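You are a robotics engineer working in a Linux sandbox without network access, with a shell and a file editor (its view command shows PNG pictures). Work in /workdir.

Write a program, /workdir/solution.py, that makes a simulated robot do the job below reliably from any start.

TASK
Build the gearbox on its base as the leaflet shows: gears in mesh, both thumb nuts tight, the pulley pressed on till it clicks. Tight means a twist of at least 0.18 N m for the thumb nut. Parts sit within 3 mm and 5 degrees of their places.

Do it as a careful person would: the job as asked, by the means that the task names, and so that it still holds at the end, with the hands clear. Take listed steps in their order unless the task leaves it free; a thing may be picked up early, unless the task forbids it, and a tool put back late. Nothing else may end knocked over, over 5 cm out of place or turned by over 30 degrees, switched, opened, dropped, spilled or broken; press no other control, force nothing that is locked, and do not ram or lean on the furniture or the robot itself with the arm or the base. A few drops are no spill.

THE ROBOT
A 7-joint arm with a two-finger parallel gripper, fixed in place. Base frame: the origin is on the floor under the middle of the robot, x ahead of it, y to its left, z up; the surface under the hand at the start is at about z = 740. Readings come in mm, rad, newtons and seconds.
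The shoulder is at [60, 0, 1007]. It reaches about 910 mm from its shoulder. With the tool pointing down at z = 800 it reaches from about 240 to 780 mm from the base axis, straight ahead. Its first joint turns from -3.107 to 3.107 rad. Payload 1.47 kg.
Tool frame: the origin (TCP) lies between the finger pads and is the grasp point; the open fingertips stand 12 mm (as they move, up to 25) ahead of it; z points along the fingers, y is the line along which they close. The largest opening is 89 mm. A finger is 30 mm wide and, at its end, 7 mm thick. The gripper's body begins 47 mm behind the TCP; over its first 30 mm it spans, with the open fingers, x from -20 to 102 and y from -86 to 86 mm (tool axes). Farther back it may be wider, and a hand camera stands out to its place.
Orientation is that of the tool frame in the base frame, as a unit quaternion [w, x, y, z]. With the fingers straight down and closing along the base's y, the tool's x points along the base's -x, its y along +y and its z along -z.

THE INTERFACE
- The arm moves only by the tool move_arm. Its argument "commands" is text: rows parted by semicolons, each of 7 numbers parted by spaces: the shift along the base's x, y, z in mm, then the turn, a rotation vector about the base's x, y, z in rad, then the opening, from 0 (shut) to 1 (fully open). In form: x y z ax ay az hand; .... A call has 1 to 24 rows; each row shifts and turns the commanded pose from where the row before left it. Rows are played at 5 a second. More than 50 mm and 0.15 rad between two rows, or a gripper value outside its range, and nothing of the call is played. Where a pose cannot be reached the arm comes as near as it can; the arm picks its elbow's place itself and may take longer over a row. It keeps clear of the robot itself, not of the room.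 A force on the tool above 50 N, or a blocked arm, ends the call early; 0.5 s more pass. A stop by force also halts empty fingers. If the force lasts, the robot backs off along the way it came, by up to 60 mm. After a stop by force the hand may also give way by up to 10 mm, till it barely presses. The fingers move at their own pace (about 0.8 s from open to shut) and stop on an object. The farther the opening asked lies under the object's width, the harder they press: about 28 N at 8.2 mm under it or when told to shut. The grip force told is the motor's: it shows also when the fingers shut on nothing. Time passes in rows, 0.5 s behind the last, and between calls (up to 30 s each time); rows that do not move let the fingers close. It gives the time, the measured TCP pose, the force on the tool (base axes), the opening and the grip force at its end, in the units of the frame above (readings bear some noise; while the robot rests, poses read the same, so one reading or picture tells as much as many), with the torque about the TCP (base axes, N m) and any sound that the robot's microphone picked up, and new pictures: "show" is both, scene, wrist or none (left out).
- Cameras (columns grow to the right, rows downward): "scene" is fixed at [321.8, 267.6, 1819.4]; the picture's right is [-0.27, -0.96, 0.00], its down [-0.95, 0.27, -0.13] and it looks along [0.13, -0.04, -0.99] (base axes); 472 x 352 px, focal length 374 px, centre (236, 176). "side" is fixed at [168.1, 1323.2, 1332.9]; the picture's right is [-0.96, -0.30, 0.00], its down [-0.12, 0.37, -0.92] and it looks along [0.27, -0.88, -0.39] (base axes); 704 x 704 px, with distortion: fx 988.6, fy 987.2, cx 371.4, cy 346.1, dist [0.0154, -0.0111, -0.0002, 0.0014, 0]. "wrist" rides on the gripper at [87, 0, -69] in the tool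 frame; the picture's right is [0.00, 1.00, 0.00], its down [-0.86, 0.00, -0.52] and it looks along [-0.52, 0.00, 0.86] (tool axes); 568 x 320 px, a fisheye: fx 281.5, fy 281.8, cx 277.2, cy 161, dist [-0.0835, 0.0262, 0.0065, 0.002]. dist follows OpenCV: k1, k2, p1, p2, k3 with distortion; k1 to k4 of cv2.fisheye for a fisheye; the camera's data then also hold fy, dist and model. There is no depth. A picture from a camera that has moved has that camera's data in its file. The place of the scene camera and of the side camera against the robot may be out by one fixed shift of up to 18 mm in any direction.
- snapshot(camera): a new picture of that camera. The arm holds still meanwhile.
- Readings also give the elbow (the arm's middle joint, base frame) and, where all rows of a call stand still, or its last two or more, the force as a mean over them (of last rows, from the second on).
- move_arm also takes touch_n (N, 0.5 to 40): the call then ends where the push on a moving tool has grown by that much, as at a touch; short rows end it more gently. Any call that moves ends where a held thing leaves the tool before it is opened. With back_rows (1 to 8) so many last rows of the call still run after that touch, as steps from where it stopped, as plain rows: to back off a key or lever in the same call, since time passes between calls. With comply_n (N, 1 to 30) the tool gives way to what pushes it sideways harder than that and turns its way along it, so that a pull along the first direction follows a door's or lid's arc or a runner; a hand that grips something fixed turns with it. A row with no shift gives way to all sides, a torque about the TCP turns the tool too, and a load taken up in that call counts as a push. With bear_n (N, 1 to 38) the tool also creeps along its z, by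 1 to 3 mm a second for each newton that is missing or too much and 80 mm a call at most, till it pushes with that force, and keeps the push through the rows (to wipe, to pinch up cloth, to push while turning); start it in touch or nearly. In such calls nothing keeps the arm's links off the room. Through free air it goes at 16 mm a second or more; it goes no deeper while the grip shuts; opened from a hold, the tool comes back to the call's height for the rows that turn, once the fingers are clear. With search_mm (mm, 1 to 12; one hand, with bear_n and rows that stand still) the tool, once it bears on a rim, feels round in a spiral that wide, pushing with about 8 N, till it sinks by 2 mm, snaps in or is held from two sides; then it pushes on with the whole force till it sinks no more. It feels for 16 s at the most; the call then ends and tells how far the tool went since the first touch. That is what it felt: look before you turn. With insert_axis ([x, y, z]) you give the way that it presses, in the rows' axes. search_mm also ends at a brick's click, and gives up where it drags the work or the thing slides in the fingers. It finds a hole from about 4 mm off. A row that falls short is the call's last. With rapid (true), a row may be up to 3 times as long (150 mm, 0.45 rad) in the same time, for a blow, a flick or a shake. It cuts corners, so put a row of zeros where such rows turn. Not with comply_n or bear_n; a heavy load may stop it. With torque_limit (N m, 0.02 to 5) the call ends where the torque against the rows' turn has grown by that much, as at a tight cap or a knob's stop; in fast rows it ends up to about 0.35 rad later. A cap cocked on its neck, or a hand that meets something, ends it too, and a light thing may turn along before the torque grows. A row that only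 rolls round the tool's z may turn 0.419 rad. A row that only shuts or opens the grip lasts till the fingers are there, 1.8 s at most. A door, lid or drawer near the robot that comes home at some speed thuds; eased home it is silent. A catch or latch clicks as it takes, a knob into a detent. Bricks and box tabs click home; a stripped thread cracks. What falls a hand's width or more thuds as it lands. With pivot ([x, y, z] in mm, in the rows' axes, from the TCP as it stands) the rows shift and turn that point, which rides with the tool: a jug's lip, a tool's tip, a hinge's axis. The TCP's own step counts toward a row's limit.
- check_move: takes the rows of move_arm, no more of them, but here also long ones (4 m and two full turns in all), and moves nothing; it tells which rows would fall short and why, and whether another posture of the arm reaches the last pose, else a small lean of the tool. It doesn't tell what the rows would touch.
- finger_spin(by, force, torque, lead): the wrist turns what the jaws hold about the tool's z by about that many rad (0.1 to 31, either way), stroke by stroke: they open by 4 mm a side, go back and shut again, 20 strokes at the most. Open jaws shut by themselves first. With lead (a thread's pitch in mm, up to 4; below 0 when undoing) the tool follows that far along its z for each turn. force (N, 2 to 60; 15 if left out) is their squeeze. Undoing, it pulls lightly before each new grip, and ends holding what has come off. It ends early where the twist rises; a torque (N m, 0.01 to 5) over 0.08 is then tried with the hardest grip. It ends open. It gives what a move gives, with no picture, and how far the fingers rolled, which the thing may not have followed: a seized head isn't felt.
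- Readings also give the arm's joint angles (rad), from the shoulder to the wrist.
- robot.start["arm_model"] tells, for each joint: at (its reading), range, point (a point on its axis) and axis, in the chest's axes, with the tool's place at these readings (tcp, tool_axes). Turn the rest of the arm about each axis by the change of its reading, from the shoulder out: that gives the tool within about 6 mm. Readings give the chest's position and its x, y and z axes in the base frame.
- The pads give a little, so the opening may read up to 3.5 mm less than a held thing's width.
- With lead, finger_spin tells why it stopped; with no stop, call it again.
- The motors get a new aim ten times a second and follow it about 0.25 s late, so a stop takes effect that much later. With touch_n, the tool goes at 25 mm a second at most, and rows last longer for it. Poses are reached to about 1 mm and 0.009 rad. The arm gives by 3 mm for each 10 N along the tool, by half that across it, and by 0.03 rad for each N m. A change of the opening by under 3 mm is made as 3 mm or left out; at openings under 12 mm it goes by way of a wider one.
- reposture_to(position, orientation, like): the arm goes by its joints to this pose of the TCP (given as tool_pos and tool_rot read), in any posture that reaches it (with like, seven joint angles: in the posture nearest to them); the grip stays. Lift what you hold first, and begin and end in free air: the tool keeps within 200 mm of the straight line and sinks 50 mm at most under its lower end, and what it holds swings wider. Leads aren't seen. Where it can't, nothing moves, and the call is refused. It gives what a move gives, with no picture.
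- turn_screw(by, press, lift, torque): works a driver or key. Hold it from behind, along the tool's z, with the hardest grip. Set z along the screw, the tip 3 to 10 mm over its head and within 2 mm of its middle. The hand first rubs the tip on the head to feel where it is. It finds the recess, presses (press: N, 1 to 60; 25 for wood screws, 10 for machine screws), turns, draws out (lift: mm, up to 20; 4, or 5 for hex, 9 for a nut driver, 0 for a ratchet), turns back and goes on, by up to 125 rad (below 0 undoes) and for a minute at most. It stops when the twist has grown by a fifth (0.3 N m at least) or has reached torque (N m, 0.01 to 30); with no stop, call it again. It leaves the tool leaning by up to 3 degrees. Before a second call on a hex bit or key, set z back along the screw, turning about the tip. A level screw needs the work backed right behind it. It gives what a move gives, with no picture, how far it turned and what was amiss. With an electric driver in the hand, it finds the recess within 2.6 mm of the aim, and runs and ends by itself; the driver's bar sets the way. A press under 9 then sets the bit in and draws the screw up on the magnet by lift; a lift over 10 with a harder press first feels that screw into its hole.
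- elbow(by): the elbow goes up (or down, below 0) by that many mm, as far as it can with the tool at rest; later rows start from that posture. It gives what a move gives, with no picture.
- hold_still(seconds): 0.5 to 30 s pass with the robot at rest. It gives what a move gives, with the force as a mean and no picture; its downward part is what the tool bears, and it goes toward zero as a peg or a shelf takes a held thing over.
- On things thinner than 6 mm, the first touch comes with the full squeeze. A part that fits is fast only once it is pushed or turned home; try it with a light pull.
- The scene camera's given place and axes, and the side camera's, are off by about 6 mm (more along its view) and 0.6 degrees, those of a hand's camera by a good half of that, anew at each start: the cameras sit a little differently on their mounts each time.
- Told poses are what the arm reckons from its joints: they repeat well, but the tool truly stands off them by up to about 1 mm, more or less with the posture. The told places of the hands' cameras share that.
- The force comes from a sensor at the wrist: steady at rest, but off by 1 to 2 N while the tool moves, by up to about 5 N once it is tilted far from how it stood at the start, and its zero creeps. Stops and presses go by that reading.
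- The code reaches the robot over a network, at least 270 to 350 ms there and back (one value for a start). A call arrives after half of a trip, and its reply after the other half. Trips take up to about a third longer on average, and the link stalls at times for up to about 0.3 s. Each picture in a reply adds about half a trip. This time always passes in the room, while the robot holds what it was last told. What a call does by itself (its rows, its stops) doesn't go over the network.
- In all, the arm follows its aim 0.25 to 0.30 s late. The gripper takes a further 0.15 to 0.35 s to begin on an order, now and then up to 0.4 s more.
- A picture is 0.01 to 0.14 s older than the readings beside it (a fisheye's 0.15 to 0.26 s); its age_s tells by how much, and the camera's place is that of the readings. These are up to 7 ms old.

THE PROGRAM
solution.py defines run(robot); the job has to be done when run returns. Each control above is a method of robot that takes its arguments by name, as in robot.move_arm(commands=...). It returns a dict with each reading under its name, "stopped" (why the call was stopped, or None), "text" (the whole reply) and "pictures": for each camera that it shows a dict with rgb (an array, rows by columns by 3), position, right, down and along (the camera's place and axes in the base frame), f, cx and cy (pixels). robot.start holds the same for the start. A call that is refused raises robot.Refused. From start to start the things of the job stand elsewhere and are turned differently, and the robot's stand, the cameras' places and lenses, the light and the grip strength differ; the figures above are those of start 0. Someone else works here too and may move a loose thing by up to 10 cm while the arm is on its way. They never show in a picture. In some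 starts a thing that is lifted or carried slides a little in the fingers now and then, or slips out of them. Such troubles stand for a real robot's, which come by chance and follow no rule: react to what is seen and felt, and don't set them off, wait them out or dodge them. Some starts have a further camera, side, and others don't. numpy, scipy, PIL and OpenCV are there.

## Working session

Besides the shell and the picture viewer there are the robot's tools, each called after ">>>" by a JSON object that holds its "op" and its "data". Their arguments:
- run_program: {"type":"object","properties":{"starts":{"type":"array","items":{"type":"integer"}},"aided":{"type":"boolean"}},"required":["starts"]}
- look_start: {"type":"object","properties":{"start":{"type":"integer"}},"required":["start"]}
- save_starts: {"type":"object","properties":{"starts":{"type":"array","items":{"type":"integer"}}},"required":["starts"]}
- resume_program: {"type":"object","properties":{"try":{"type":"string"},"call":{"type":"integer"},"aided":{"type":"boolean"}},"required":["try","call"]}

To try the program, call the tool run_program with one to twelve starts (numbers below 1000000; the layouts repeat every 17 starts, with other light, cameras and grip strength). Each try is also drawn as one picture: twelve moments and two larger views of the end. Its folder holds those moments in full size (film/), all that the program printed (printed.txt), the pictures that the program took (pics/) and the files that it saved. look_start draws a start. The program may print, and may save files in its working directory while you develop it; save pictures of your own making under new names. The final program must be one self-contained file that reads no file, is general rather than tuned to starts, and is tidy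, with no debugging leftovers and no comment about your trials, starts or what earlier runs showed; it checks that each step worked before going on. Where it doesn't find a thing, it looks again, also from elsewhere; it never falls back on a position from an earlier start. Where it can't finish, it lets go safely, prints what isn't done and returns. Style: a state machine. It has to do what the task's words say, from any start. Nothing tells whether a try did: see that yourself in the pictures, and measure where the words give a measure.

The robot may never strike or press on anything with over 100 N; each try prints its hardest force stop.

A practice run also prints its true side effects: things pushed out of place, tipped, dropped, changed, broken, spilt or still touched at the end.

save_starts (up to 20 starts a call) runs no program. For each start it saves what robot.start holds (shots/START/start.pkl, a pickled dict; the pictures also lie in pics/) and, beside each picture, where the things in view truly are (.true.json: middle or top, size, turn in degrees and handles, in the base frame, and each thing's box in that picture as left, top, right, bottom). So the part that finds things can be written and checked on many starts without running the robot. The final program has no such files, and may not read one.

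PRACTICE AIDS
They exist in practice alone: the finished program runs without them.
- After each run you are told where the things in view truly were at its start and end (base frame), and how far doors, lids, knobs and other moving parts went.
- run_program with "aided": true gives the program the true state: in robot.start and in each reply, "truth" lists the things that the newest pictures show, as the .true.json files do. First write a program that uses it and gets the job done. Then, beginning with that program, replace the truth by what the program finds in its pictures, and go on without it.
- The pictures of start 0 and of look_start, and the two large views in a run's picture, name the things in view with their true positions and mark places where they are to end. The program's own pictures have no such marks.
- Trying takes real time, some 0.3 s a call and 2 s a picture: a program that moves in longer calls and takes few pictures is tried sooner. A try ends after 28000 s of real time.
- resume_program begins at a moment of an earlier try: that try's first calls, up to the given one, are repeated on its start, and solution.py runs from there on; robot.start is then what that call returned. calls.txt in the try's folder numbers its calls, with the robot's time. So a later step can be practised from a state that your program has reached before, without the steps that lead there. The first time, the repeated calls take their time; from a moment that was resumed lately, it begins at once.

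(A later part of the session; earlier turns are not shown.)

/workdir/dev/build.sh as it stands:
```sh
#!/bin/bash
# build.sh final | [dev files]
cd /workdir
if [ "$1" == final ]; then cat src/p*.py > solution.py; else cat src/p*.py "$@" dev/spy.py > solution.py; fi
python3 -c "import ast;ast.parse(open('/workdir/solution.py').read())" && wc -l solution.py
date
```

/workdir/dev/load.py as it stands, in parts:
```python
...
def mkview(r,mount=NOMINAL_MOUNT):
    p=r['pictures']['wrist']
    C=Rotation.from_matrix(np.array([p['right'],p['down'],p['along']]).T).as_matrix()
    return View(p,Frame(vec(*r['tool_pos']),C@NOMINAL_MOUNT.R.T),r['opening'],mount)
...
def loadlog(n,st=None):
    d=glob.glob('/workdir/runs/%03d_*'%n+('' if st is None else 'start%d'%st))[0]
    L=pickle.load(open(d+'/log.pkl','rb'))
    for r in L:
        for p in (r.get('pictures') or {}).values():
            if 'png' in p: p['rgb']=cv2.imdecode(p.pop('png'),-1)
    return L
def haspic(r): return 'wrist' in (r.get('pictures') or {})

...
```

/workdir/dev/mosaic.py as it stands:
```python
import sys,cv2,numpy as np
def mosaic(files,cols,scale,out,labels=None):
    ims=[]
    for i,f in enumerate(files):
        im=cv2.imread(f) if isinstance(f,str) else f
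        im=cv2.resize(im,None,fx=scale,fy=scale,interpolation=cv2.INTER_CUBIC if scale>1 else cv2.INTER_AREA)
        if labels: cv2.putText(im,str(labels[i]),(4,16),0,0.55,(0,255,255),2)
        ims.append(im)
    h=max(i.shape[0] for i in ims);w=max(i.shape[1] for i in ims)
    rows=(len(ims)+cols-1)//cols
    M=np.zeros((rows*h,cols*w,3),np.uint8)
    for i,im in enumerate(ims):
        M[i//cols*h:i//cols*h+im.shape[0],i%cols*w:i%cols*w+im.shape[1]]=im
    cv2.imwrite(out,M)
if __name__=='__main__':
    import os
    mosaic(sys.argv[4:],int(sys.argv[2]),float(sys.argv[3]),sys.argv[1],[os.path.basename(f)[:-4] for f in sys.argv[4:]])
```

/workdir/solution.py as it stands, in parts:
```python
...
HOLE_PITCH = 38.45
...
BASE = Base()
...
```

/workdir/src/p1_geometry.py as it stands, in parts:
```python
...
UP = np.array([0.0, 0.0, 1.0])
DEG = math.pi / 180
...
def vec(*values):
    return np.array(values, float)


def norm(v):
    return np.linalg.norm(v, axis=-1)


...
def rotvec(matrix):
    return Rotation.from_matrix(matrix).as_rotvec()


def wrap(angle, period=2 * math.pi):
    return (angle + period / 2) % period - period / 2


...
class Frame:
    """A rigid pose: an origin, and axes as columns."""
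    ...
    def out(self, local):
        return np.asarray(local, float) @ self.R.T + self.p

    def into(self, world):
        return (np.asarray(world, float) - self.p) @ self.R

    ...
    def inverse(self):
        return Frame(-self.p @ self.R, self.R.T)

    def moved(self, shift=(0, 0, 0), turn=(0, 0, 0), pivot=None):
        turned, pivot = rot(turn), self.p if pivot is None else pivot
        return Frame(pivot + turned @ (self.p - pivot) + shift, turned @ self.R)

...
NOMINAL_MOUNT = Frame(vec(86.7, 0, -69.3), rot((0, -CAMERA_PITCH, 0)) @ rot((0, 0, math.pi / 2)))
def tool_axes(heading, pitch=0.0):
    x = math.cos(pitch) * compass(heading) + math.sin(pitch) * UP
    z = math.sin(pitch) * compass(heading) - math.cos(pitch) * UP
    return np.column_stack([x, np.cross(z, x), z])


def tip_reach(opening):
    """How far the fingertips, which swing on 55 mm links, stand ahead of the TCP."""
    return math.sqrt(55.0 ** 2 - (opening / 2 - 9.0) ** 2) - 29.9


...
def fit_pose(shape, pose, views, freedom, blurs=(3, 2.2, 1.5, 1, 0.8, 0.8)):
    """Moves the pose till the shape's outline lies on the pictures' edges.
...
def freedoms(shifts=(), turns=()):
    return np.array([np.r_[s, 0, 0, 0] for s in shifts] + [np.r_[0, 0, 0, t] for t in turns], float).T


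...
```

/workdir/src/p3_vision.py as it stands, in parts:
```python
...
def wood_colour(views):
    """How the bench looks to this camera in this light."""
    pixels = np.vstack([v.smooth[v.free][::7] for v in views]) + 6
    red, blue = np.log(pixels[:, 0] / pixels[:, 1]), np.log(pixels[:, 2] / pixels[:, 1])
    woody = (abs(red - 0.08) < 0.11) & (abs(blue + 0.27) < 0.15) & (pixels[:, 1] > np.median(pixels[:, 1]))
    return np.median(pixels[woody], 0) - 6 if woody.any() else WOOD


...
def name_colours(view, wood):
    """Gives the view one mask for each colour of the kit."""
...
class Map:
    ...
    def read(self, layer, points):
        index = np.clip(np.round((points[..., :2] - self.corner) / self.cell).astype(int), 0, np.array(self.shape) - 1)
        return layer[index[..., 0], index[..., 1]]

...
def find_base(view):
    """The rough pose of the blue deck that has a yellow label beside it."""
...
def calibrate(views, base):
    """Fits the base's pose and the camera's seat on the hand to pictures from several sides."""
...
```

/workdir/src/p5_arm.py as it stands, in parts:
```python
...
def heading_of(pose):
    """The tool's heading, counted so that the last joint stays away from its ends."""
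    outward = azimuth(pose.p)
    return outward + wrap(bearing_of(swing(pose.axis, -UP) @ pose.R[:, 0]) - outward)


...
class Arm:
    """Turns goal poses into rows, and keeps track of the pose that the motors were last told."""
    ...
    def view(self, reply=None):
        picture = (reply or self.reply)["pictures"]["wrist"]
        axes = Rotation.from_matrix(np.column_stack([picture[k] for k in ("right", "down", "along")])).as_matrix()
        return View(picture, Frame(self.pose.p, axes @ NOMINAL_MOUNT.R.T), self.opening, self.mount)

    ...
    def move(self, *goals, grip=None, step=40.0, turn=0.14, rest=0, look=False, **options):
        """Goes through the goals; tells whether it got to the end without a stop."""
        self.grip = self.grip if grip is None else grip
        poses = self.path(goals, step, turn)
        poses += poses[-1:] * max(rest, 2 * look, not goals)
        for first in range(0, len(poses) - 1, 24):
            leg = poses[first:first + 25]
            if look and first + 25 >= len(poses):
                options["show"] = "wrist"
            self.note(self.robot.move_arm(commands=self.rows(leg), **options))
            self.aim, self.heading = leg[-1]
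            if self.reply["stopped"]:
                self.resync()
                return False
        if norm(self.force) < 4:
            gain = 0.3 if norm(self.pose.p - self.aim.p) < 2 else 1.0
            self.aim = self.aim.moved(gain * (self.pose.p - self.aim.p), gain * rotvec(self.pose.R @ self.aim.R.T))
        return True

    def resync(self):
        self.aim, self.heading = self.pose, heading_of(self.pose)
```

```bash
cd /workdir && cat dev/load.py dev/det0.py dev/exp3.py dev/spy.py
```

```text
import sys,glob,pickle,time,json
sys.path.insert(0,'/workdir/dev')
from mosaic import mosaic
exec(compile(''.join(open(f).read() for f in sorted(glob.glob('/workdir/src/p*.py'))),'SRC','exec'))
np.set_printoptions(precision=2,suppress=True,linewidth=200)
def mkview(r,mount=NOMINAL_MOUNT):
    p=r['pictures']['wrist']
    C=Rotation.from_matrix(np.array([p['right'],p['down'],p['along']]).T).as_matrix()
    return View(p,Frame(vec(*r['tool_pos']),C@NOMINAL_MOUNT.R.T),r['opening'],mount)
def overlay(v,sets,centre=None,h=60,s=3):
    im=np.clip(v.image,0,255).astype(np.uint8)[...,::-1].copy()
    if centre is None: o=np.zeros(2); 
    else:
        c=np.round(v.project(vec(*centre))).astype(int); c=np.clip(c,-100,700);o=c-h
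        im=cv2.copyMakeBorder(im,400,600,400,400,cv2.BORDER_CONSTANT)[o[1]+400:o[1]+400+2*h,o[0]+400:o[0]+400+2*h]
    im=cv2.resize(im,None,fx=s,fy=s,interpolation=cv2.INTER_CUBIC)
    for k,P in enumerate(sets):
        if len(P):
            for q in (v.project(P)-o+.5)*s-.5:
                if abs(q).max()<5000: cv2.circle(im,(int(round(q[0])),int(round(q[1]))),1 if s>2 else 0,[(0,255,0),(255,0,255),(255,255,0)][k%3],-1)
    return im
def loadlog(n,st=None):
    d=glob.glob('/workdir/runs/%03d_*'%n+('' if st is None else 'start%d'%st))[0]
    L=pickle.load(open(d+'/log.pkl','rb'))
    for r in L:
        for p in (r.get('pictures') or {}).values():
            if 'png' in p: p['rgb']=cv2.imdecode(p.pop('png'),-1)
    return L
def haspic(r): return 'wrist' in (r.get('pictures') or {})

SURVEYS=[(4,17),(4,18),(4,19)]+[(5,s) for s in (3,4,5,7,8,9,10,11,12,33)]
def truth(st):
    seen={}
    for c in ['scene','wrist','side']:
        for t in json.load(open(f'/workdir/shots/{st%17}/pics/000_{c}.true.json'))['things']: seen[(t['name'],tuple(t['centre']))]=t
    return list(seen.values())
def survey(st):
    n=dict((s,n) for n,s in SURVEYS)[st];c=pickle.load(open('/workdir/dev/cal.pkl','rb'))[st]
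    return Frame(*c[:2]),[mkview(r,Frame(*c[2:])) for r in loadlog(n,st) if r['tag']=='survey' and haspic(r)]
BYNAME={k.name:k for k in (BEARING,PINION,PLAIN_SHAFT,HEX_SHAFT,WIDE_SPACER,NARROW_SPACER,DOUBLE_GEAR,OUTPUT_GEAR,STANDOFF,NUT,PULLEY,PLATE)}
def ortho(V,c,z,hx,hy,s=1):
    P=grid(np.arange(-hx,hx,1/s)+c[0],np.arange(-hy,hy,1/s)+c[1],[z]).reshape(int(2*hx*s),int(2*hy*s),3)
    out=np.zeros(P.shape,np.float32);best=np.full(P.shape[:2],1e9)
    for v in V:
        d=norm((P-v.camera.p)[...,:2]);k=v.sees(P)&(d<best);out[k]=v.sample(v.project(P))[k];best[k]=d[k]
    return np.clip(out,0,255).astype(np.uint8)[...,::-1].copy()
from load import *
from multiprocessing import Pool
def job(st):
    cv2.setNumThreads(1)
    b,V=survey(st);w=wood_colour(V);t=time.time();o=[]
    for v in V: name_colours(v,w)
    M=Map(b.p+(-20,0,0),260,520,2.)
    o.append(f'== {st} boards '+str([((r.p-b.p)[:2].round(1).tolist(),round(r.yaw/DEG,1)) for r in M.rectangles(M.paint(V,['board'],751),751,(242,202),15)])+' blue '+str([((r.p)[:2].round(1).tolist()) for r in M.rectangles(M.paint(V,['blue'],765),765,(60,190),20)]))
    A=Map(b.p+(-35,0,0),195,450,3.);T=truth(st);spots={}
    for k,size in [(BEARING,26),(PINION,20),(NUT,20),(NARROW_SPACER,20),(WIDE_SPACER,18),(DOUBLE_GEAR,50),(OUTPUT_GEAR,50),(PULLEY,28),(HEX_SHAFT,12),(STANDOFF,12),(PLAIN_SHAFT,12)]:
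        if (k.colour,size) not in spots: spots[k.colour,size]=colour_spots(V,k.colour,A,size)
        res=[]
        for s in spots[k.colour,size][:40]:
            vs=best_views(V,s)
            p=fit_upright(k,s,vs) if vs else None
            if p:
                m=[x for x in T if x['name']==k.name and norm(p.centre-x['centre'])<12]
                res.append((p.score,'%.2f'%p.score+(f"[{norm(p.centre-m[0]['centre']):.1f}"+(f" T{m[0]['tilt']}" if m[0]['tilt'] else '')+']' if m else '')))
        o.append(f' {k.name} {len(spots[k.colour,size])}: '+' '.join(r[1] for r in sorted(res)[::-1][:8 if k is BEARING else 4]))
    return '\n'.join([o[0],' |'.join(o[1:])])+' t=%.0f'%(time.time()-t)
if __name__=='__main__':
    for r in Pool(2).map(job,[17,3,5,10,11,33]): print(r)

def main(robot):
    a = Arm(robot)
    robot.tag = "over"
    a.move(Frame(vec(470, 50, 1020), tool_axes(0, 25 * DEG)), grip=89, look=True)
    base = find_base(a.view())
    robot.tag = "cal"
    views = []
    for x, y, z, heading, pitch in [(0, -60, 100, 90, 35), (-10, -25, 95, 125, 0), (25, 10, 115, 65, -15), (-10, 0, 95, 0, 0), (25, -10, 115, -65, -15), (-10, 25, 95, -125, 0), (0, 60, 100, -90, 35)]:
        a.move(Frame(base.p + (x, y, z), tool_axes(heading * DEG, pitch * DEG)), look=True)
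        views.append(a.view())
    base, a.mount, score = calibrate(views, base)
    print(base.p.round(1), (rotvec(base.R) * 1e3).round(1), (a.mount.p - NOMINAL_MOUNT.p).round(1), round(score, 2))
    robot.tag = "survey"
    for y in np.arange(-420, 461, 80):
        goal = Frame(base.p + (-20, y, 130), tool_axes(-90 * DEG, 20 * DEG))
        while not within_reach(goal):
            goal = goal.moved((-5, 0, 0), (0, 0, 0.01))
        a.move(goal, look=True)


LOG = []


class Spy:
    def __init__(self, robot):
        self._r, self.start, self.Refused = robot, robot.start, robot.Refused
        self.tag = ""

    def __getattr__(self, name):
        def call(**kw):
            r = getattr(self._r, name)(**kw)
            LOG.append(dict(r, call=name, kw=kw, tag=self.tag))
            return r
        return call


_run = main if "main" in globals() else run


def run(robot):
    import pickle
    try:
        _run(Spy(robot))
    finally:
        for r in LOG:
            for p in (r.get("pictures") or {}).values():
                p["png"] = cv2.imencode(".png", np.asarray(p.pop("rgb")))[1]
        pickle.dump(LOG, open("log.pkl", "wb"))
```

View /workdir/start0/pics/000_side.png

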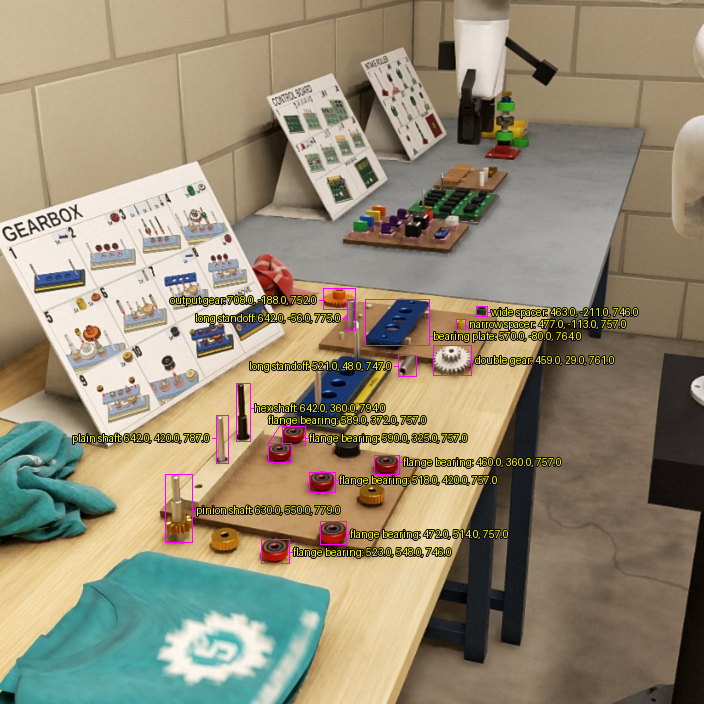

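```bash
cd /workdir && cat dev/mosaic.py; ls runs runs/003_start16 | head -50; python3 - <<'E'
import json
for st in (16,):
    seen={}
    for c in ['scene','wrist','side']:
        try:
            for t in json.load(open(f'/workdir/shots/{st}/pics/000_{c}.true.json'))['things']: seen[(t['name'],tuple(t['centre']))]=t
        except Exception as e: print(e)
    for t in seen.values(): print({k:v for k,v in t.items() if k!='box'})
E
```

```text
import sys,cv2,numpy as np
def mosaic(files,cols,scale,out,labels=None):
    ims=[]
    for i,f in enumerate(files):
        im=cv2.imread(f) if isinstance(f,str) else f
        im=cv2.resize(im,None,fx=scale,fy=scale,interpolation=cv2.INTER_CUBIC if scale>1 else cv2.INTER_AREA)
        if labels: cv2.putText(im,str(labels[i]),(4,16),0,0.55,(0,255,255),2)
        ims.append(im)
    h=max(i.shape[0] for i in ims);w=max(i.shape[1] for i in ims)
    rows=(len(ims)+cols-1)//cols
    M=np.zeros((rows*h,cols*w,3),np.uint8)
    for i,im in enumerate(ims):
        M[i//cols*h:i//cols*h+im.shape[0],i%cols*w:i%cols*w+im.shape[1]]=im
    cv2.imwrite(out,M)
if __name__=='__main__':
    import os
    mosaic(sys.argv[4:],int(sys.argv[2]),float(sys.argv[3]),sys.argv[1],[os.path.basename(f)[:-4] for f in sys.argv[4:]])
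runs:
002_start16
003_start16
004_start17
004_start18
004_start19
005_start10
005_start11
005_start12
005_start3
005_start33
005_start4
005_start5
005_start7
005_start8
005_start9

runs/003_start16:
calls.txt
film
film.png
log.pkl
pics
printed.txt
solution.py
{'name': 'flange bearing', 'centre': [500.0, 228.0, 757.0], 'size': [28.0, 28.0, 13.0], 'yaw': 149.0, 'tilt': 0, 'foot_top_z': [751.0, 764.0]}
{'name': 'flange bearing', 'centre': [418.0, 280.0, 757.0], 'size': [28.0, 28.0, 13.0], 'yaw': -90.0, 'tilt': 0, 'foot_top_z': [751.0, 764.0]}
{'name': 'flange bearing', 'centre': [366.0, 254.0, 757.0], 'size': [28.0, 28.0, 13.0], 'yaw': -7.0, 'tilt': 0, 'foot_top_z': [751.0, 764.0]}
{'name': 'flange bearing', 'centre': [414.0, 203.0, 757.0], 'size': [28.0, 28.0, 13.0], 'yaw': -173.0, 'tilt': 0, 'foot_top_z': [751.0, 764.0]}
{'name': 'flange bearing', 'centre': [360.0, 160.0, 757.0], 'size': [28.0, 28.0, 13.0], 'yaw': -90.0, 'tilt': 0, 'foot_top_z': [751.0, 764.0]}
{'name': 'flange bearing', 'centre': [460.0, 289.0, 757.0], 'size': [28.0, 28.0, 13.0], 'yaw': -88.0, 'tilt': 0, 'foot_top_z': [751.0, 764.0]}
{'name': 'pinion shaft', 'centre': [463.0, 331.0, 779.0], 'size': [28.0, 28.0, 78.0], 'yaw': 1.0, 'tilt': 0, 'foot_top_z': [740.0, 818.0]}
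{'name': 'plain shaft', 'centre': [542.0, 220.0, 787.0], 'size': [14.0, 14.0, 70.0], 'yaw': -90.0, 'tilt': 0, 'foot_top_z': [752.0, 822.0]}
{'name': 'hex shaft', 'centre': [542.0, 160.0, 794.0], 'size': [17.0, 17.0, 84.0], 'yaw': -90.0, 'tilt': 0, 'foot_top_z': [752.0, 836.0]}
{'name': 'double gear', 'centre': [369.0, -246.0, 763.0], 'size': [55.0, 56.0, 24.0], 'yaw': -47.0, 'tilt': 0, 'foot_top_z': [751.0, 775.0]}
{'name': 'wide spacer', 'centre': [584.0, -340.0, 749.0], 'size': [18.0, 18.0, 12.0], 'yaw': -89.0, 'tilt': 90, 'foot_top_z': [736.0, 762.0]}
{'name': 'output gear', 'centre': [466.0, -436.0, 752.0], 'size': [55.0, 56.0, 24.0], 'yaw': -146.0, 'tilt': 0, 'foot_top_z': [740.0, 764.0]}
{'name': 'narrow spacer', 'centre': [543.0, -224.0, 757.0], 'size': [14.0, 14.0, 12.0], 'yaw': -39.0, 'tilt': 0, 'foot_top_z': [751.0, 763.0]}
{'name': 'long standoff', 'centre': [524.0, -188.0, 775.0], 'size': [14.0, 14.0, 48.0], 'yaw': 150.0, 'tilt': 0, 'foot_top_z': [751.0, 799.0]}
{'name': 'long standoff', 'centre': [542.0, -256.0, 775.0], 'size': [14.0, 14.0, 48.0], 'yaw': -90.0, 'tilt': 0, 'foot_top_z': [751.0, 799.0]}
{'name': 'bearing plate', 'centre': [470.0, -280.0, 764.0], 'size': [186.0, 56.0, 6.0], 'yaw': -90.0, 'tilt': 0, 'foot_top_z': [761.0, 767.0]}
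```

```bash
cd /workdir && python3 - <<'E'
import re
s=open('src/p5_arm.py').read()
s=s.replace("""            self.aim = self.aim.moved(gain * (self.pose.p - self.aim.p), gain * rotvec(self.pose.R @ self.aim.R.T))
        return True

    def resync(self):
        self.aim, self.heading = self.pose, heading_of(self.pose)
""","""            self.resync(gain)
        return True

    def resync(self, gain=1.0):
        self.aim = self.aim.moved(gain * (self.pose.p - self.aim.p), gain * rotvec(self.pose.R @ self.aim.R.T))
        self.heading += wrap(heading_of(self.aim) - self.heading)
""")
open('src/p5_arm.py','w').write(s)
E
cat > dev/explib.py <<'E'

import pickle, json
np.set_printoptions(precision=2, suppress=True, linewidth=200)
def truth_of(st):
    seen={}
    for c in ['scene','wrist','side']:
        for t in json.load(open(f'/workdir/shots/{st%17}/pics/000_{c}.true.json'))['things']: seen[(t['name'],tuple(t['centre']))]=t
    return list(seen.values())

def start_seq(robot, a):
    robot.tag = "over"
    a.move(Frame(vec(470, 50, 1020), tool_axes(0, 25 * DEG)), grip=89, look=True)
    v = a.view(); wood = wood_colour([v])
    base = find_base(name_colours(v, wood))
    robot.tag = "cal"
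    views = []
    for x, y, z, heading, pitch in [(0, -60, 100, 90, 35), (-10, -25, 95, 125, 0), (25, 10, 115, 65, -15), (-10, 0, 95, 0, 0), (25, -10, 115, -65, -15), (-10, 25, 95, -125, 0), (0, 60, 100, -90, 35)]:
        a.move(Frame(base.p + (x, y, z), tool_axes(heading * DEG, pitch * DEG)), look=True)
        views.append(a.view())
    base, a.mount, score = calibrate(views, base)
    print('base', base.p, (rotvec(base.R) * 1e3), (a.mount.p - NOMINAL_MOUNT.p), round(score, 2))
    pickle.dump((base.p, base.R, a.mount.p, a.mount.R), open('/workdir/dev/st.pkl', 'wb'))
    return base

def reload(a):
    c = pickle.load(open('/workdir/dev/st.pkl', 'rb'))
    a.mount = Frame(*c[2:])
    return Frame(*c[:2])

def tr(a, kind, near):
    T = [t for t in a.reply.get('truth', []) if t['name'] == kind.name]
    return min(T, key=lambda t: norm(vec(*t['centre']) - near)) if T else None

def say(a, label):
    extra = [l for l in a.reply['text'].split('\n') if l.split(':')[0] not in ('time','tool_pos','tool_rot','contact_force','torque','opening','finger_force','joint angles','elbow','chest position','chest axes')]
    print(' ', label, a.pose.p - BASEP[0], 'F', a.force, 'T', a.reply['torque'], 'o', a.opening, ' '.join(extra)[:300])
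BASEP = [vec(0,0,0)]

def pick(robot, a, kind, foot, heading, depth, open_by=12):
    """depth: height of the fingertips above the part's foot"""
    R = tool_axes(heading)
    robot.tag = 'meas ' + kind.name
    a.move(Frame(vec(*a.aim.p[:2], max(a.aim.p[2], 900)), a.aim.R))
    for _ in range(3):
        top = Frame(foot + UP * (kind.height + 50), tool_axes(heading, 20 * DEG))
        top = top.moved(np.r_[(foot - (top @ a.mount).p)[:2], 0]); top.p[2] = max(top.p[2], 875)
        a.move(Frame(vec(*top.p[:2], 900), top.R), top, grip=min(89, 2 * kind.grip.radius + open_by), look=True)
        v1 = a.view()
        a.move(Frame(foot + UP * (kind.height + 60), R), Frame(foot + UP * (kind.height + 35), R), look=True)
        v2 = a.view()
        t = tr(a, kind, foot)
        if t and 3 < norm(vec(*t['centre'])[:2] - foot[:2]):
            print('moved', t['centre']); foot = vec(*t['centre'][:2], t['foot_top_z'][0]); a.move(a.aim.moved(UP * 70)); continue
        break
    pose, sc = fit_pose(kind, Frame(foot), [v1, v2], SHIFTING)
    print(kind.name, 'fit', pose.p - foot, round(sc, 2))
    width = 2 * kind.grip.radius
    g = Frame(pose.p + UP * (depth + tip_reach(width)), R)
    robot.tag = 'grasp ' + kind.name
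    a.move(g.moved(UP * (a.aim.p[2] - g.p[2])), g, touch_n=5, step=5)
    a.move(grip=0, look=True); 
    held = a.pose.inverse() @ pose
    v = a.view()
    p2, sc = fit_pose(kind, pose, [v], freedoms([5 * X, 5 * Y]))
    print('  shut', a.opening, a.reply['finger_force'], 'held', held.p, 'seen', a.pose.into(p2.p), round(sc, 2))
    held = v.tool.inverse() @ p2
    a.move(Frame(vec(*a.aim.p[:2], 880 + depth), a.aim.R), step=20)
    return held

def hover(robot, a, kind, held, target, heading, height):
    robot.tag = 'hover ' + kind.name
    R = tool_axes(heading)
    g = Frame(target + UP * height - R @ held.p, R)
    a.move(Frame(vec(*g.p[:2], max(a.aim.p[2], g.p[2])), R), g, look=True)
    v = a.view()
    p2, sc = fit_pose(kind, v.tool @ held, [v], freedoms([5 * X, 5 * Y]))
    p3, sc3 = fit_pose(kind, v.tool @ held, [v], TUMBLING)
    print('  in hand', v.tool.into(p2.p), round(sc, 2), 'free', v.tool.into(p3.p), p3.axis @ v.tool.R, round(sc3, 2))
    held = v.tool.inverse() @ p2
    g = Frame(target + UP * height - R @ held.p, R)
    a.move(g, rest=1)
    print('  err', (a.pose @ held).p - target)
    return held

def release(robot, a, kind, target, by=8):
    robot.tag = 'release ' + kind.name
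    a.move(grip=a.opening + by)
    a.move(a.aim.moved(UP * 45), step=10, look=True)
    t = tr(a, kind, target + UP * kind.height / 2)
    if t: print('  truth', vec(*t['centre']) - BASEP[0], t['foot_top_z'], t['tilt'], t['yaw'])
E
cat > dev/exp4.py <<'E'

def main(robot):
    a = Arm(robot)
    base = start_seq(robot, a); BASEP[0] = base.p
    robot.tag = 'touch'
    a.move(Frame(base.p + UP * 90, tool_axes(-90 * DEG)), Frame(base.p + UP * 32, tool_axes(-90 * DEG)), grip=32, rest=1)
    a.move(a.aim.moved(UP * -14), step=1, touch_n=3); say(a, 'deck'); print(tip_reach(a.opening))
    for foot, h, y, off in [((500, 228, 751), 0, 1, 0), ((418, 280, 751), 0, 0, 1.5), ((414, 203, 751), 0, -1, 3.0)]:
        held = pick(robot, a, BEARING, vec(*foot), (h - 90) * DEG, 6.5)
        target = base.out((0, y * HOLE_PITCH, -5))
        held = hover(robot, a, BEARING, held, target + X * off, -90 * DEG, 10)
        a.move(a.aim.moved(UP * -13), step=1, touch_n=3); say(a, 'down'); print('  foot', (a.pose @ held).p - target)
        a.move(rest=5, bear_n=10, search_mm=4); a.resync(); say(a, 'search'); print('  foot', (a.pose @ held).p - target)
        release(robot, a, BEARING, target)
E
dev/build.sh dev/explib.py dev/exp4.py
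```

```text
839 solution.py
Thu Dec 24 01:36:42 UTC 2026
```

>>> {"op": "run_program", "data": {"starts": [16], "aided": true}}

```text
start 16: the program ran to its end; ended at 140 s after 47 calls; force stops 0; side effects: none; picture: runs/006_start16/film.png
truly, at the start (base frame, mm): flange bearing middle [500.0, 228.0, 757.0], turned 149.0 degrees; flange bearing middle [418.0, 280.0, 757.0], turned -90.0 degrees; flange bearing middle [366.0, 254.0, 757.0], turned -7.0 degrees; flange bearing middle [414.0, 203.0, 757.0], turned -173.0 degrees; flange bearing middle [360.0, 160.0, 757.0], turned -90.0 degrees; flange bearing middle [460.0, 289.0, 757.0], turned -88.0 degrees; pinion shaft middle [463.0, 331.0, 779.0], turned 1.0 degrees; plain shaft middle [542.0, 220.0, 787.0], turned -90.0 degrees; hex shaft middle [542.0, 160.0, 794.0], turned -90.0 degrees; double gear middle [369.0, -246.0, 763.0], turned -47.0 degrees; wide spacer middle [584.0, -340.0, 749.0], turned -89.0 degrees; output gear middle [466.0, -436.0, 752.0], turned -146.0 degrees; narrow spacer middle [543.0, -224.0, 757.0], turned -39.0 degrees; long standoff middle [524.0, -188.0, 775.0], turned 150.0 degrees; long standoff middle [542.0, -256.0, 775.0], turned -90.0 degrees; bearing plate middle [470.0, -280.0, 764.0], turned -90.0 degrees
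truly, at the end (base frame, mm): flange bearing middle [500.0, 228.0, 757.0], turned 149.0 degrees; flange bearing middle [485.0, -30.0, 764.0], turned -90.0 degrees; flange bearing middle [366.0, 254.0, 757.0], turned -7.0 degrees; flange bearing middle [485.0, -68.0, 764.0], turned -174.0 degrees; flange bearing middle [360.0, 160.0, 757.0], turned -90.0 degrees; flange bearing middle [460.0, 289.0, 757.0], turned -88.0 degrees; pinion shaft middle [463.0, 331.0, 779.0], turned 1.0 degrees; plain shaft middle [542.0, 220.0, 787.0], turned -89.0 degrees; hex shaft middle [542.0, 160.0, 794.0], turned -90.0 degrees; double gear middle [369.0, -246.0, 763.0], turned -47.0 degrees; wide spacer middle [584.0, -340.0, 749.0], turned -89.0 degrees; output gear middle [466.0, -436.0, 752.0], turned -146.0 degrees; narrow spacer middle [543.0, -224.0, 757.0], turned -39.0 degrees; long standoff middle [524.0, -188.0, 775.0], turned 150.0 degrees; long standoff middle [542.0, -256.0, 775.0], turned -90.0 degrees; bearing plate middle [470.0, -280.0, 764.0], turned -90.0 degrees
43.96] 0.68
  in hand [ 2.69 -0.47 43.96] 0.18 free [-0.83  1.11 50.51] [-0.12 -0.18 -0.98] 0.21
  err [-0.55  0.01  9.86]
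  down [-0.77 40.84 35.73] F [-0.1 -0.8  0.4] T [0.13, -0.01, 0.0] o 0.0 joints allow a turn about the tool's z of: [2.269, -4.363]
  foot [-0.25 -0.29 -3.24]
  search [-4.07 36.24 24.73] F [ 2.4 -2.7  7.9] T [0.01, -0.1, -0.01] o 0.0 mean force: [-0.28, -0.61, 7.77] joints allow a turn about the tool's z of: [2.269, -4.363] the tool went since the first touch: [-3.0, -4.0, 0.0]
  foot [ -3.17  -4.89 -14.23]
  truth [-125.07  190.24   -4.77] [751.0, 764.0] 0 -90.0
flange bearing fit [ 0.04 -0.29  0.58] 0.84
  shut 28.1 27.8 held [-0.4   0.06 31.42] seen [ 0.07  0.2  31.42] 0.75
  in hand [ 0.08  0.21 31.42] 0.78 free [-1.33  0.14 32.71] [ 0.02  0.01 -1.  ] 0.8
  err [ 0.3   0.15 10.31]
  down [ 2.43  0.24 32.33] F [-0.4 -0.4  0.9] T [0.06, -0.04, -0.01] o 28.1 joints allow a turn about the tool's z of: [2.443, -4.363] stopped in row 7: the force on the tool changed by as much as was asked; the commanded pose now lies on the row's line, as far along as the tool got
  foot [2.3  0.26 5.91]
  search [-0.17 -0.76 27.13] F [ 0.1 -0.4  0.7] T [0.09, -0.05, 0.0] o 28.1 mean force: [-2.07, 0.54, 7.59] joints allow a turn about the tool's z of: [2.443, -4.363] the tool went since the first touch: [-2.8, -0.7, -5.2] stopped in row 5: it sank and bears again, or is held from two sides; the commanded pose is now the measured one
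  foot [-0.39 -0.65  0.71]
  truth [-0.07  0.24  2.23] [757.0, 770.0] 0 -90.0
flange bearing fit [ 0.12 -0.11  0.43] 0.85
  shut 27.5 27.6 held [-0.5  -0.02 31.67] seen [-0.41  0.19 31.67] 0.77
  in hand [-0.35  0.29 31.67] 0.4 free [ 0.31 -0.08 31.31] [-0.01  0.03 -1.  ] 0.39
  err [ 0.74 -0.26  9.48]
  down [  3.73 -38.86  32.13] F [-0.5 -0.7  0.4] T [0.1, -0.05, 0.01] o 27.5 joints allow a turn about the tool's z of: [2.443, -4.189] stopped in row 7: the force on the tool changed by as much as was asked; the commanded pose now lies on the row's line, as far along as the tool got
  foot [ 3.25 -0.06  5.48]
  search [ -0.17 -38.76  27.03] F [-0.4 -1.5  0. ] T [0.11, -0.06, 0.01] o 27.5 mean force: [-1.79, -0.03, 7.35] joints allow a turn about the tool's z of: [2.443, -4.189] the tool went since the first touch: [-4.2, 0.6, -5.0] stopped in row 5: it sank and bears again, or is held from two sides; the commanded pose is now the measured one
  foot [-0.69 -0.09  0.38]
  truth [ -0.07 -37.76   2.23] [757.0, 770.0] 0 -174.0
```

```bash
cd /workdir && head -8 runs/006_start16/printed.txt; cat runs/006_start16/calls.txt | cut -c1-150 | sed -n 8,30p; cat > dev/show.py <<'E'
from load import *
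# show.py run start from to [cols scale]
n,st,a,b=map(int,sys.argv[1:5]);L=loadlog(n,st)
cols=int(sys.argv[5]) if len(sys.argv)>5 else 3;sc=float(sys.argv[6]) if len(sys.argv)>6 else 0.8
I=[(i,r) for i,r in enumerate(L) if a<=i<=b and haspic(r)]
mosaic([r['pictures']['wrist']['rgb'][...,::-1].copy() for i,r in I],cols,sc,'/workdir/view/a.png',[f"{i} {r['tag']}" for i,r in I])
E
python3 dev/show.py 6 16 10 32
```

```text
base [485.07 -30.24 761.77] [ 0.35 -2.17  4.64] [ 4.02 -0.21 -3.17] 0.82
  deck [-0.07 -0.06 25.23] F [-0.1 -0.8  0.2] T [0.1, -0.01, 0.0] o 32.4 joints allow a turn about the tool's z of: [2.443, -4.363] stopped in row 10: the force on the tool changed by as much as was asked; the commanded pose now lies on the row's line, as far along as the tool got
24.62669071198068
flange bearing fit [ 0.1  -0.2   0.44] 0.84
  shut 0.0 20.6 held [-0.1   0.17 43.96] seen [-0.34  0.29 43.96] 0.68
  in hand [ 2.69 -0.47 43.96] 0.18 free [-0.83  1.11 50.51] [-0.12 -0.18 -0.98] 0.21
  err [-0.55  0.01  9.86]
  down [-0.77 40.84 35.73] F [-0.1 -0.8  0.4] T [0.13, -0.01, 0.0] o 0.0 joints allow a turn about the tool's z of: [2.269, -4.363]
8 29.0 s move_arm
9 32.2 s move_arm
10 35.4 s move_arm
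11 38.3 s move_arm
12 39.7 s move_arm
13 42.8 s move_arm
14 45.0 s move_arm
15 46.9 s move_arm
16 48.7 s move_arm
17 50.8 s move_arm
18 53.7 s move_arm
19 55.1 s move_arm
20 58.6 s move_arm
21 76.7 s move_arm
22 78.8 s move_arm
23 81.2 s move_arm
24 82.6 s move_arm
25 85.8 s move_arm
26 88.0 s move_arm
27 90.0 s move_arm
28 91.7 s move_arm
29 93.9 s move_arm
30 97.3 s move_arm
```

View /workdir/view/a.png

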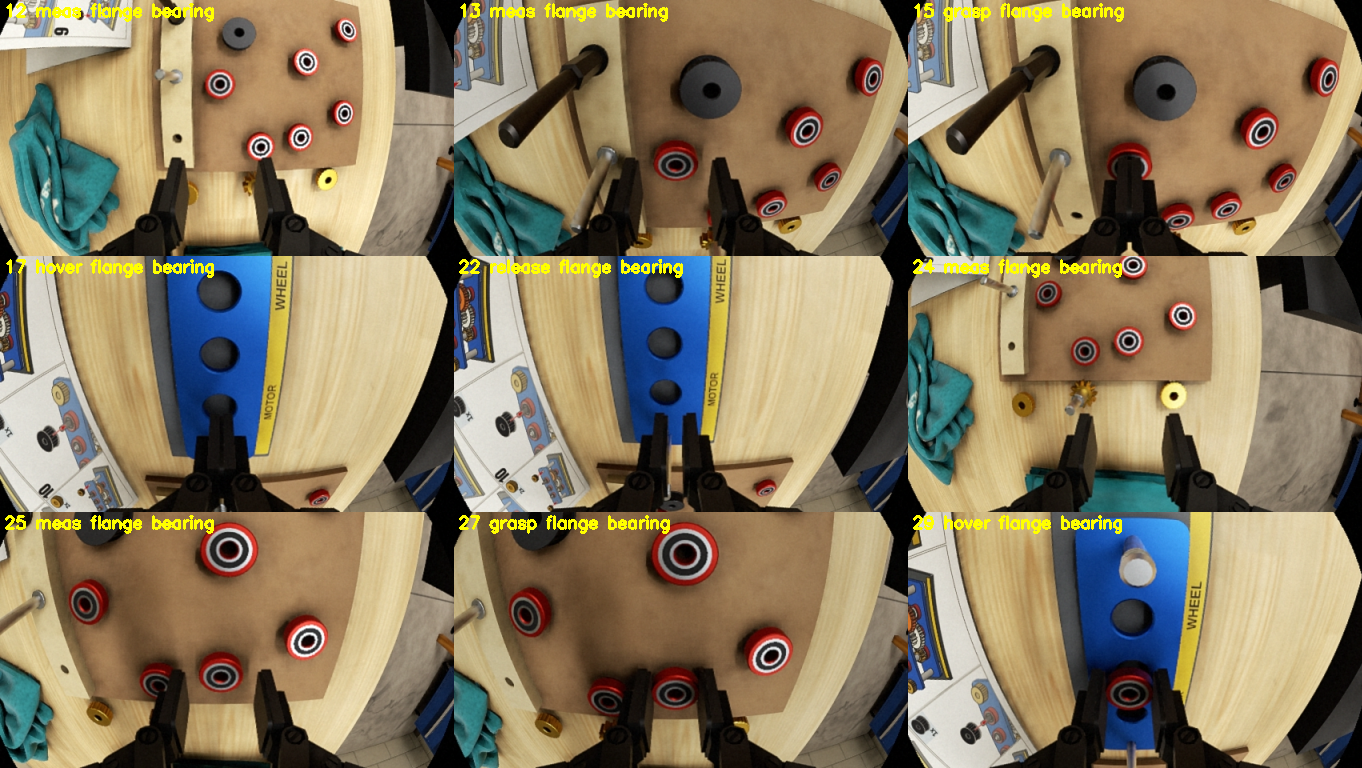

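```bash
cd /workdir && sed -i "s/'chest position','chest axes')\]/'chest position','chest axes') and not l.startswith('joints allow')]/; s/' '.join(extra)\[:300\])/' '.join(extra).replace('the force on the tool changed by as much as was asked','TOUCH').split('; the commanded')[0][:300])/" dev/explib.py && cat > dev/exp4.py <<'E'

def main(robot):
    a = Arm(robot)
    base = reload(a); base = base.moved(UP*0.5); a.mount = a.mount.moved(UP*-0.5); BASEP[0] = base.p
    for kind, foot, h, depth, y, z, hov, h2, off in [(BEARING,(500, 228, 751), 0, 6.5, 1, -5, 10, -90, 0), (PINION, (463, 331, 740), 0, 60, 1, -3, 16, -90, 0), (PLAIN_SHAFT, (542, 220, 752), 90, 50, 0, -3, 16, -90, 1.5), (HEX_SHAFT, (542, 160, 752), -90, 64, -1, -3, 16, -90, 0.7)]:
        held = pick(robot, a, kind, vec(*foot), h * DEG, depth, 16)
        target = base.out((0, y * HOLE_PITCH, z))
        held = hover(robot, a, kind, held, target + X * off, h2 * DEG, hov)
        a.move(a.aim.moved(UP * -(hov+3)), step=1, touch_n=3); say(a, 'down'); print('  foot', (a.pose @ held).p - target)
        if (a.pose @ held).p[2] - target[2] > 2:
            a.move(rest=5, bear_n=6, search_mm=4); a.resync(); say(a, 'search'); print('  foot', (a.pose @ held).p - target)
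        a.move(look=True)
        release(robot, a, kind, target)
E
dev/build.sh dev/explib.py dev/exp4.py
```

```text
838 solution.py
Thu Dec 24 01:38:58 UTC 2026
```

>>> {"op": "resume_program", "data": {"try": "006_start16", "call": 47, "aided": true}}

```text
start 16: the program ran to its end; ended at 288 s after 54 calls; force stops 0; side effects: none; picture: runs/007_start16/film.png
truly, at the start (base frame, mm): flange bearing middle [500.0, 228.0, 757.0], turned 149.0 degrees; flange bearing middle [418.0, 280.0, 757.0], turned -90.0 degrees; flange bearing middle [366.0, 254.0, 757.0], turned -7.0 degrees; flange bearing middle [414.0, 203.0, 757.0], turned -173.0 degrees; flange bearing middle [360.0, 160.0, 757.0], turned -90.0 degrees; flange bearing middle [460.0, 289.0, 757.0], turned -88.0 degrees; pinion shaft middle [463.0, 331.0, 779.0], turned 1.0 degrees; plain shaft middle [542.0, 220.0, 787.0], turned -90.0 degrees; hex shaft middle [542.0, 160.0, 794.0], turned -90.0 degrees; double gear middle [369.0, -246.0, 763.0], turned -47.0 degrees; wide spacer middle [584.0, -340.0, 749.0], turned -89.0 degrees; output gear middle [466.0, -436.0, 752.0], turned -146.0 degrees; narrow spacer middle [543.0, -224.0, 757.0], turned -39.0 degrees; long standoff middle [524.0, -188.0, 775.0], turned 150.0 degrees; long standoff middle [542.0, -256.0, 775.0], turned -90.0 degrees; bearing plate middle [470.0, -280.0, 764.0], turned -90.0 degrees
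truly, at the end (base frame, mm): flange bearing middle [484.0, 9.0, 764.0], turned 61.0 degrees; flange bearing middle [484.0, -30.0, 764.0], turned -87.0 degrees; flange bearing middle [366.0, 254.0, 757.0], turned -7.0 degrees; flange bearing middle [484.0, -68.0, 764.0], turned -172.0 degrees; flange bearing middle [360.0, 160.0, 757.0], turned -90.0 degrees; flange bearing middle [460.0, 289.0, 757.0], turned -88.0 degrees; pinion shaft middle [484.0, 9.0, 797.0], turned -90.0 degrees; plain shaft middle [484.0, -30.0, 793.0], turned 92.0 degrees; hex shaft middle [484.0, -68.0, 800.0], turned -90.0 degrees; double gear middle [369.0, -246.0, 763.0], turned -47.0 degrees; wide spacer middle [584.0, -340.0, 749.0], turned -89.0 degrees; output gear middle [466.0, -436.0, 752.0], turned -146.0 degrees; narrow spacer middle [543.0, -224.0, 757.0], turned -39.0 degrees; long standoff middle [524.0, -188.0, 775.0], turned 150.0 degrees; long standoff middle [542.0, -256.0, 775.0], turned -90.0 degrees; bearing plate middle [470.0, -280.0, 764.0], turned -90.0 degrees
0.43 -0.09 31.34] seen [ 0.68  0.22 31.34] 0.69
  in hand [ 0.7   0.16 31.34] 0.78 free [-0.48  0.06 32.41] [ 0.02  0.01 -1.  ] 0.8
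  err [ 0.57 -0.56 10.38]
  down [ 0.13 38.94 30.23] F [-0.6  0.1  0.4] T [0.04, -0.06, 0.01] o 28.1 stopped in row 9: TOUCH
  foot [ 0.27 -0.16  3.88]
  search [-1.47 39.54 26.63] F [-0.8 -1.2  6.4] T [0.05, 0.02, 0.0] o 28.1 mean force: [-0.4, -0.26, 5.52] the tool went since the first touch: [-1.7, 0.6, -0.5]
  foot [-0.92  0.13  0.29]
  truth [-1.07 39.24  1.73] [757.0, 770.0] 0 59.0
pinion shaft fit [-0.12 -0.23  1.01] 0.62
  shut 7.9 27.7 held [-0.42 -0.84 84.89] seen [-1.44 -0.36 84.89] 0.61
  in hand [-1.42 -0.01 84.89] 0.46 free [-2.95 -0.15 86.65] [ 0.01  0.   -1.  ] 0.52
  err [ 0.04 -0.25 15.82]
  down [-0.47 37.04 93.43] F [-0.3 -0.4  0.7] T [0.12, -0.04, 0.0] o 7.9 stopped in row 8: TOUCH
  foot [ 0.2   0.25 11.54]
  search [-1.47 37.14 81.23] F [-0.6 -0.4  0.4] T [0.12, -0.07, 0.01] o 7.9 mean force: [-0.9, -0.1, 3.86] the tool went since the first touch: [-1.5, 0.2, -12.0] stopped in row 5: it sank and bears again, or is held from two sides
  foot [-1.04  0.11 -0.67]
  truth [-1.07 39.24 34.73] [758.0, 836.0] 0 -90.0
plain shaft fit [ 0.58 -0.7   1.09] 0.58
  shut 7.9 28.6 held [-0.5   0.38 75.01] seen [-0.3   0.58 75.01] 0.51
  in hand [ 0.22  0.21 75.01] 0.5 free [-0.56  0.07 76.2 ] [-0.01  0.01 -1.  ] 0.51
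  err [ 0.22 -0.86 15.73]
  down [ 2.03 -0.86 83.63] F [-0.9 -0.5  0.7] T [0.13, -0.1, 0.01] o 7.9 stopped in row 8: TOUCH
  foot [ 1.82 -0.65 11.63]
  search [-0.67  0.24 71.53] F [-0.7 -0.2  0.7] T [0.07, -0.06, 0.0] o 7.9 mean force: [-1.07, -0.37, 4.61] the tool went since the first touch: [-2.9, 1.2, -12.1] stopped in row 5: it sank and bears again, or is held from two sides
  foot [-0.99 -0.29 -0.47]
  truth [-1.07  0.24 30.73] [758.0, 828.0] 0 92.0
hex shaft fit [0.13 0.35 0.21] 0.65
  shut 7.9 28.4 held [-0.08  0.04 88.69] seen [-0.38  0.15 88.69] 0.48
  in hand [-0.62  0.15 88.69] 0.38 free [-0.61  0.19 88.27] [ 0.01  0.   -1.  ] 0.4
  err [ 0.6   0.36 15.66]
  down [  1.63 -39.16  96.53] F [-0.3 -0.4  0.9] T [0.12, -0.02, 0.01] o 7.9 stopped in row 8: TOUCH
  foot [ 1.8   0.16 10.86]
  search [ -0.47 -38.56  84.43] F [-0.5 -0.4  0.7] T [0.08, -0.06, 0.01] o 7.9 mean force: [-0.93, -0.02, 4.44] the tool went since the first touch: [-2.3, 1.0, -12.0] stopped in row 5: it sank and bears again, or is held from two sides
  foot [-1.05 -0.24 -1.24]
  truth [ -1.07 -37.76  37.73] [758.0, 842.0] 0 -90.0
```

```bash
cd /workdir && cat > dev/t1.py <<'E'
from load import *
c=pickle.load(open('/workdir/dev/st.pkl','rb'));base=Frame(*c[:2]).moved(UP*.5);mount=Frame(*c[2:]).moved(UP*-.5)
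for n in (6,7):
  for i,r in enumerate(loadlog(n,16)):
    if haspic(r) and r['tag'].split()[0] in('hover','release','cal'):
        v=mkview(r,mount)
        p,s=fit_pose(BASE,base,[v],SLIDING);p2,s2=fit_pose(BASE,base,[v],LEVEL)
        print(n,i,r['tag'],v.tool.p-base.p,'|',p.p-base.p,round(p.yaw*1e3,1),round(s,2),'|',p2.p-base.p)
E
python3 dev/t1.py; python3 dev/show.py 7 16 12 54 4 0.7
```

```text
6 2 cal [  0.13 -57.06  98.73] | [-0.04 -0.35  0.  ] 2.7 0.84 | [-0.04 -0.34 -0.04]
6 3 cal [ -9.57 -22.46  94.33] | [ 0.02 -0.15  0.  ] 3.5 0.83 | [-0.1  -0.12  0.64]
6 4 cal [ 24.73  13.14 114.43] | [ 0.08 -0.15  0.  ] 6.1 0.84 | [-0.01 -0.24 -0.22]
6 5 cal [-10.17   2.84  94.23] | [0.01 0.2  0.  ] 4.2 0.81 | [0.12 0.2  0.22]
6 6 cal [ 25.43  -6.66 114.03] | [ 0.33 -0.15  0.  ] 2.9 0.82 | [ 0.14  0.01 -0.4 ]
6 7 cal [-10.07  27.84  94.33] | [-0.12  0.42  0.  ] 6.3 0.82 | [-0.21  0.39  0.42]
6 8 cal [ 0.63 63.34 99.73] | [0.04 0.29 0.  ] 4.5 0.86 | [0.07 0.33 0.42]
6 17 hover flange bearing [-0.67 37.44 48.33] | [0.18 0.36 0.  ] 4.0 0.83 | [0.24 0.24 0.44]
6 22 release flange bearing [-7.17 38.44 64.83] | [-0.15  0.05  0.  ] 4.3 0.75 | [-0.14 -0.    0.25]
6 29 hover flange bearing [ 1.83  0.04 36.23] | [-0.12  0.47  0.  ] 3.6 0.71 | [-0.01  0.39  0.46]
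6 34 release flange bearing [-0.47 -0.26 71.43] | [-0.13  0.23  0.  ] 4.7 0.73 | [-0.14  0.23 -0.1 ]
6 41 hover flange bearing [  4.13 -39.16  35.53] | [-0.2   0.49  0.  ] 3.5 0.64 | [-0.03  0.27  0.6 ]
6 46 release flange bearing [  0.03 -38.66  71.73] | [-0.4   0.29  0.  ] 4.1 0.72 | [-0.35  0.15  0.38]
7 6 hover flange bearing [ 0.33 38.44 36.63] | [-0.1   0.67  0.  ] 4.8 0.66 | [-0.05  0.39  0.24]
7 10 hover flange bearing [-1.47 39.54 26.63] | [-0.88  0.05  0.  ] 9.9 0.61 | [-0.81 -0.3   0.38]
7 12 release flange bearing [-2.47 39.84 68.53] | [-0.7   0.66  0.  ] 12.9 0.68 | [-0.69  0.66  0.05]
7 19 hover pinion shaft [-0.77 36.24 97.83] | [-0.44  0.95  0.  ] 12.4 0.71 | [-0.44  0.98 -0.07]
7 23 hover pinion shaft [-1.37 37.04 81.23] | [-0.91  1.03  0.  ] 12.3 0.7 | [-0.89  0.97  0.16]
7 25 release pinion shaft [ -0.97  37.14 125.93] | [-0.72  0.79  0.  ] 11.7 0.67 | [-0.72  0.8   0.03]
7 34 hover plain shaft [ 1.83 -1.06 87.73] | [-1.16  0.07  0.  ] 9.3 0.7 | [-1.04  0.04  0.84]
7 38 hover plain shaft [-0.57  0.24 71.53] | [-1.11  0.41  0.  ] 9.6 0.73 | [-1.03  0.39  0.54]
7 40 release plain shaft [ -0.37   0.44 116.73] | [-0.85  0.29  0.  ] 9.7 0.7 | [-0.8   0.26  0.4 ]
7 47 hover hex shaft [  1.13 -38.86 101.43] | [-1.11  0.28  0.  ] 10.0 0.69 | [-1.1   0.26  0.11]
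7 51 hover hex shaft [ -0.47 -38.56  84.43] | [-1.22  0.1   0.  ] 9.2 0.71 | [-1.16  0.01  0.42]
7 53 release hex shaft [ -0.67 -38.76 129.13] | [-1.05  0.03  0.  ] 9.0 0.68 | [-1.04  0.03  0.03]
```

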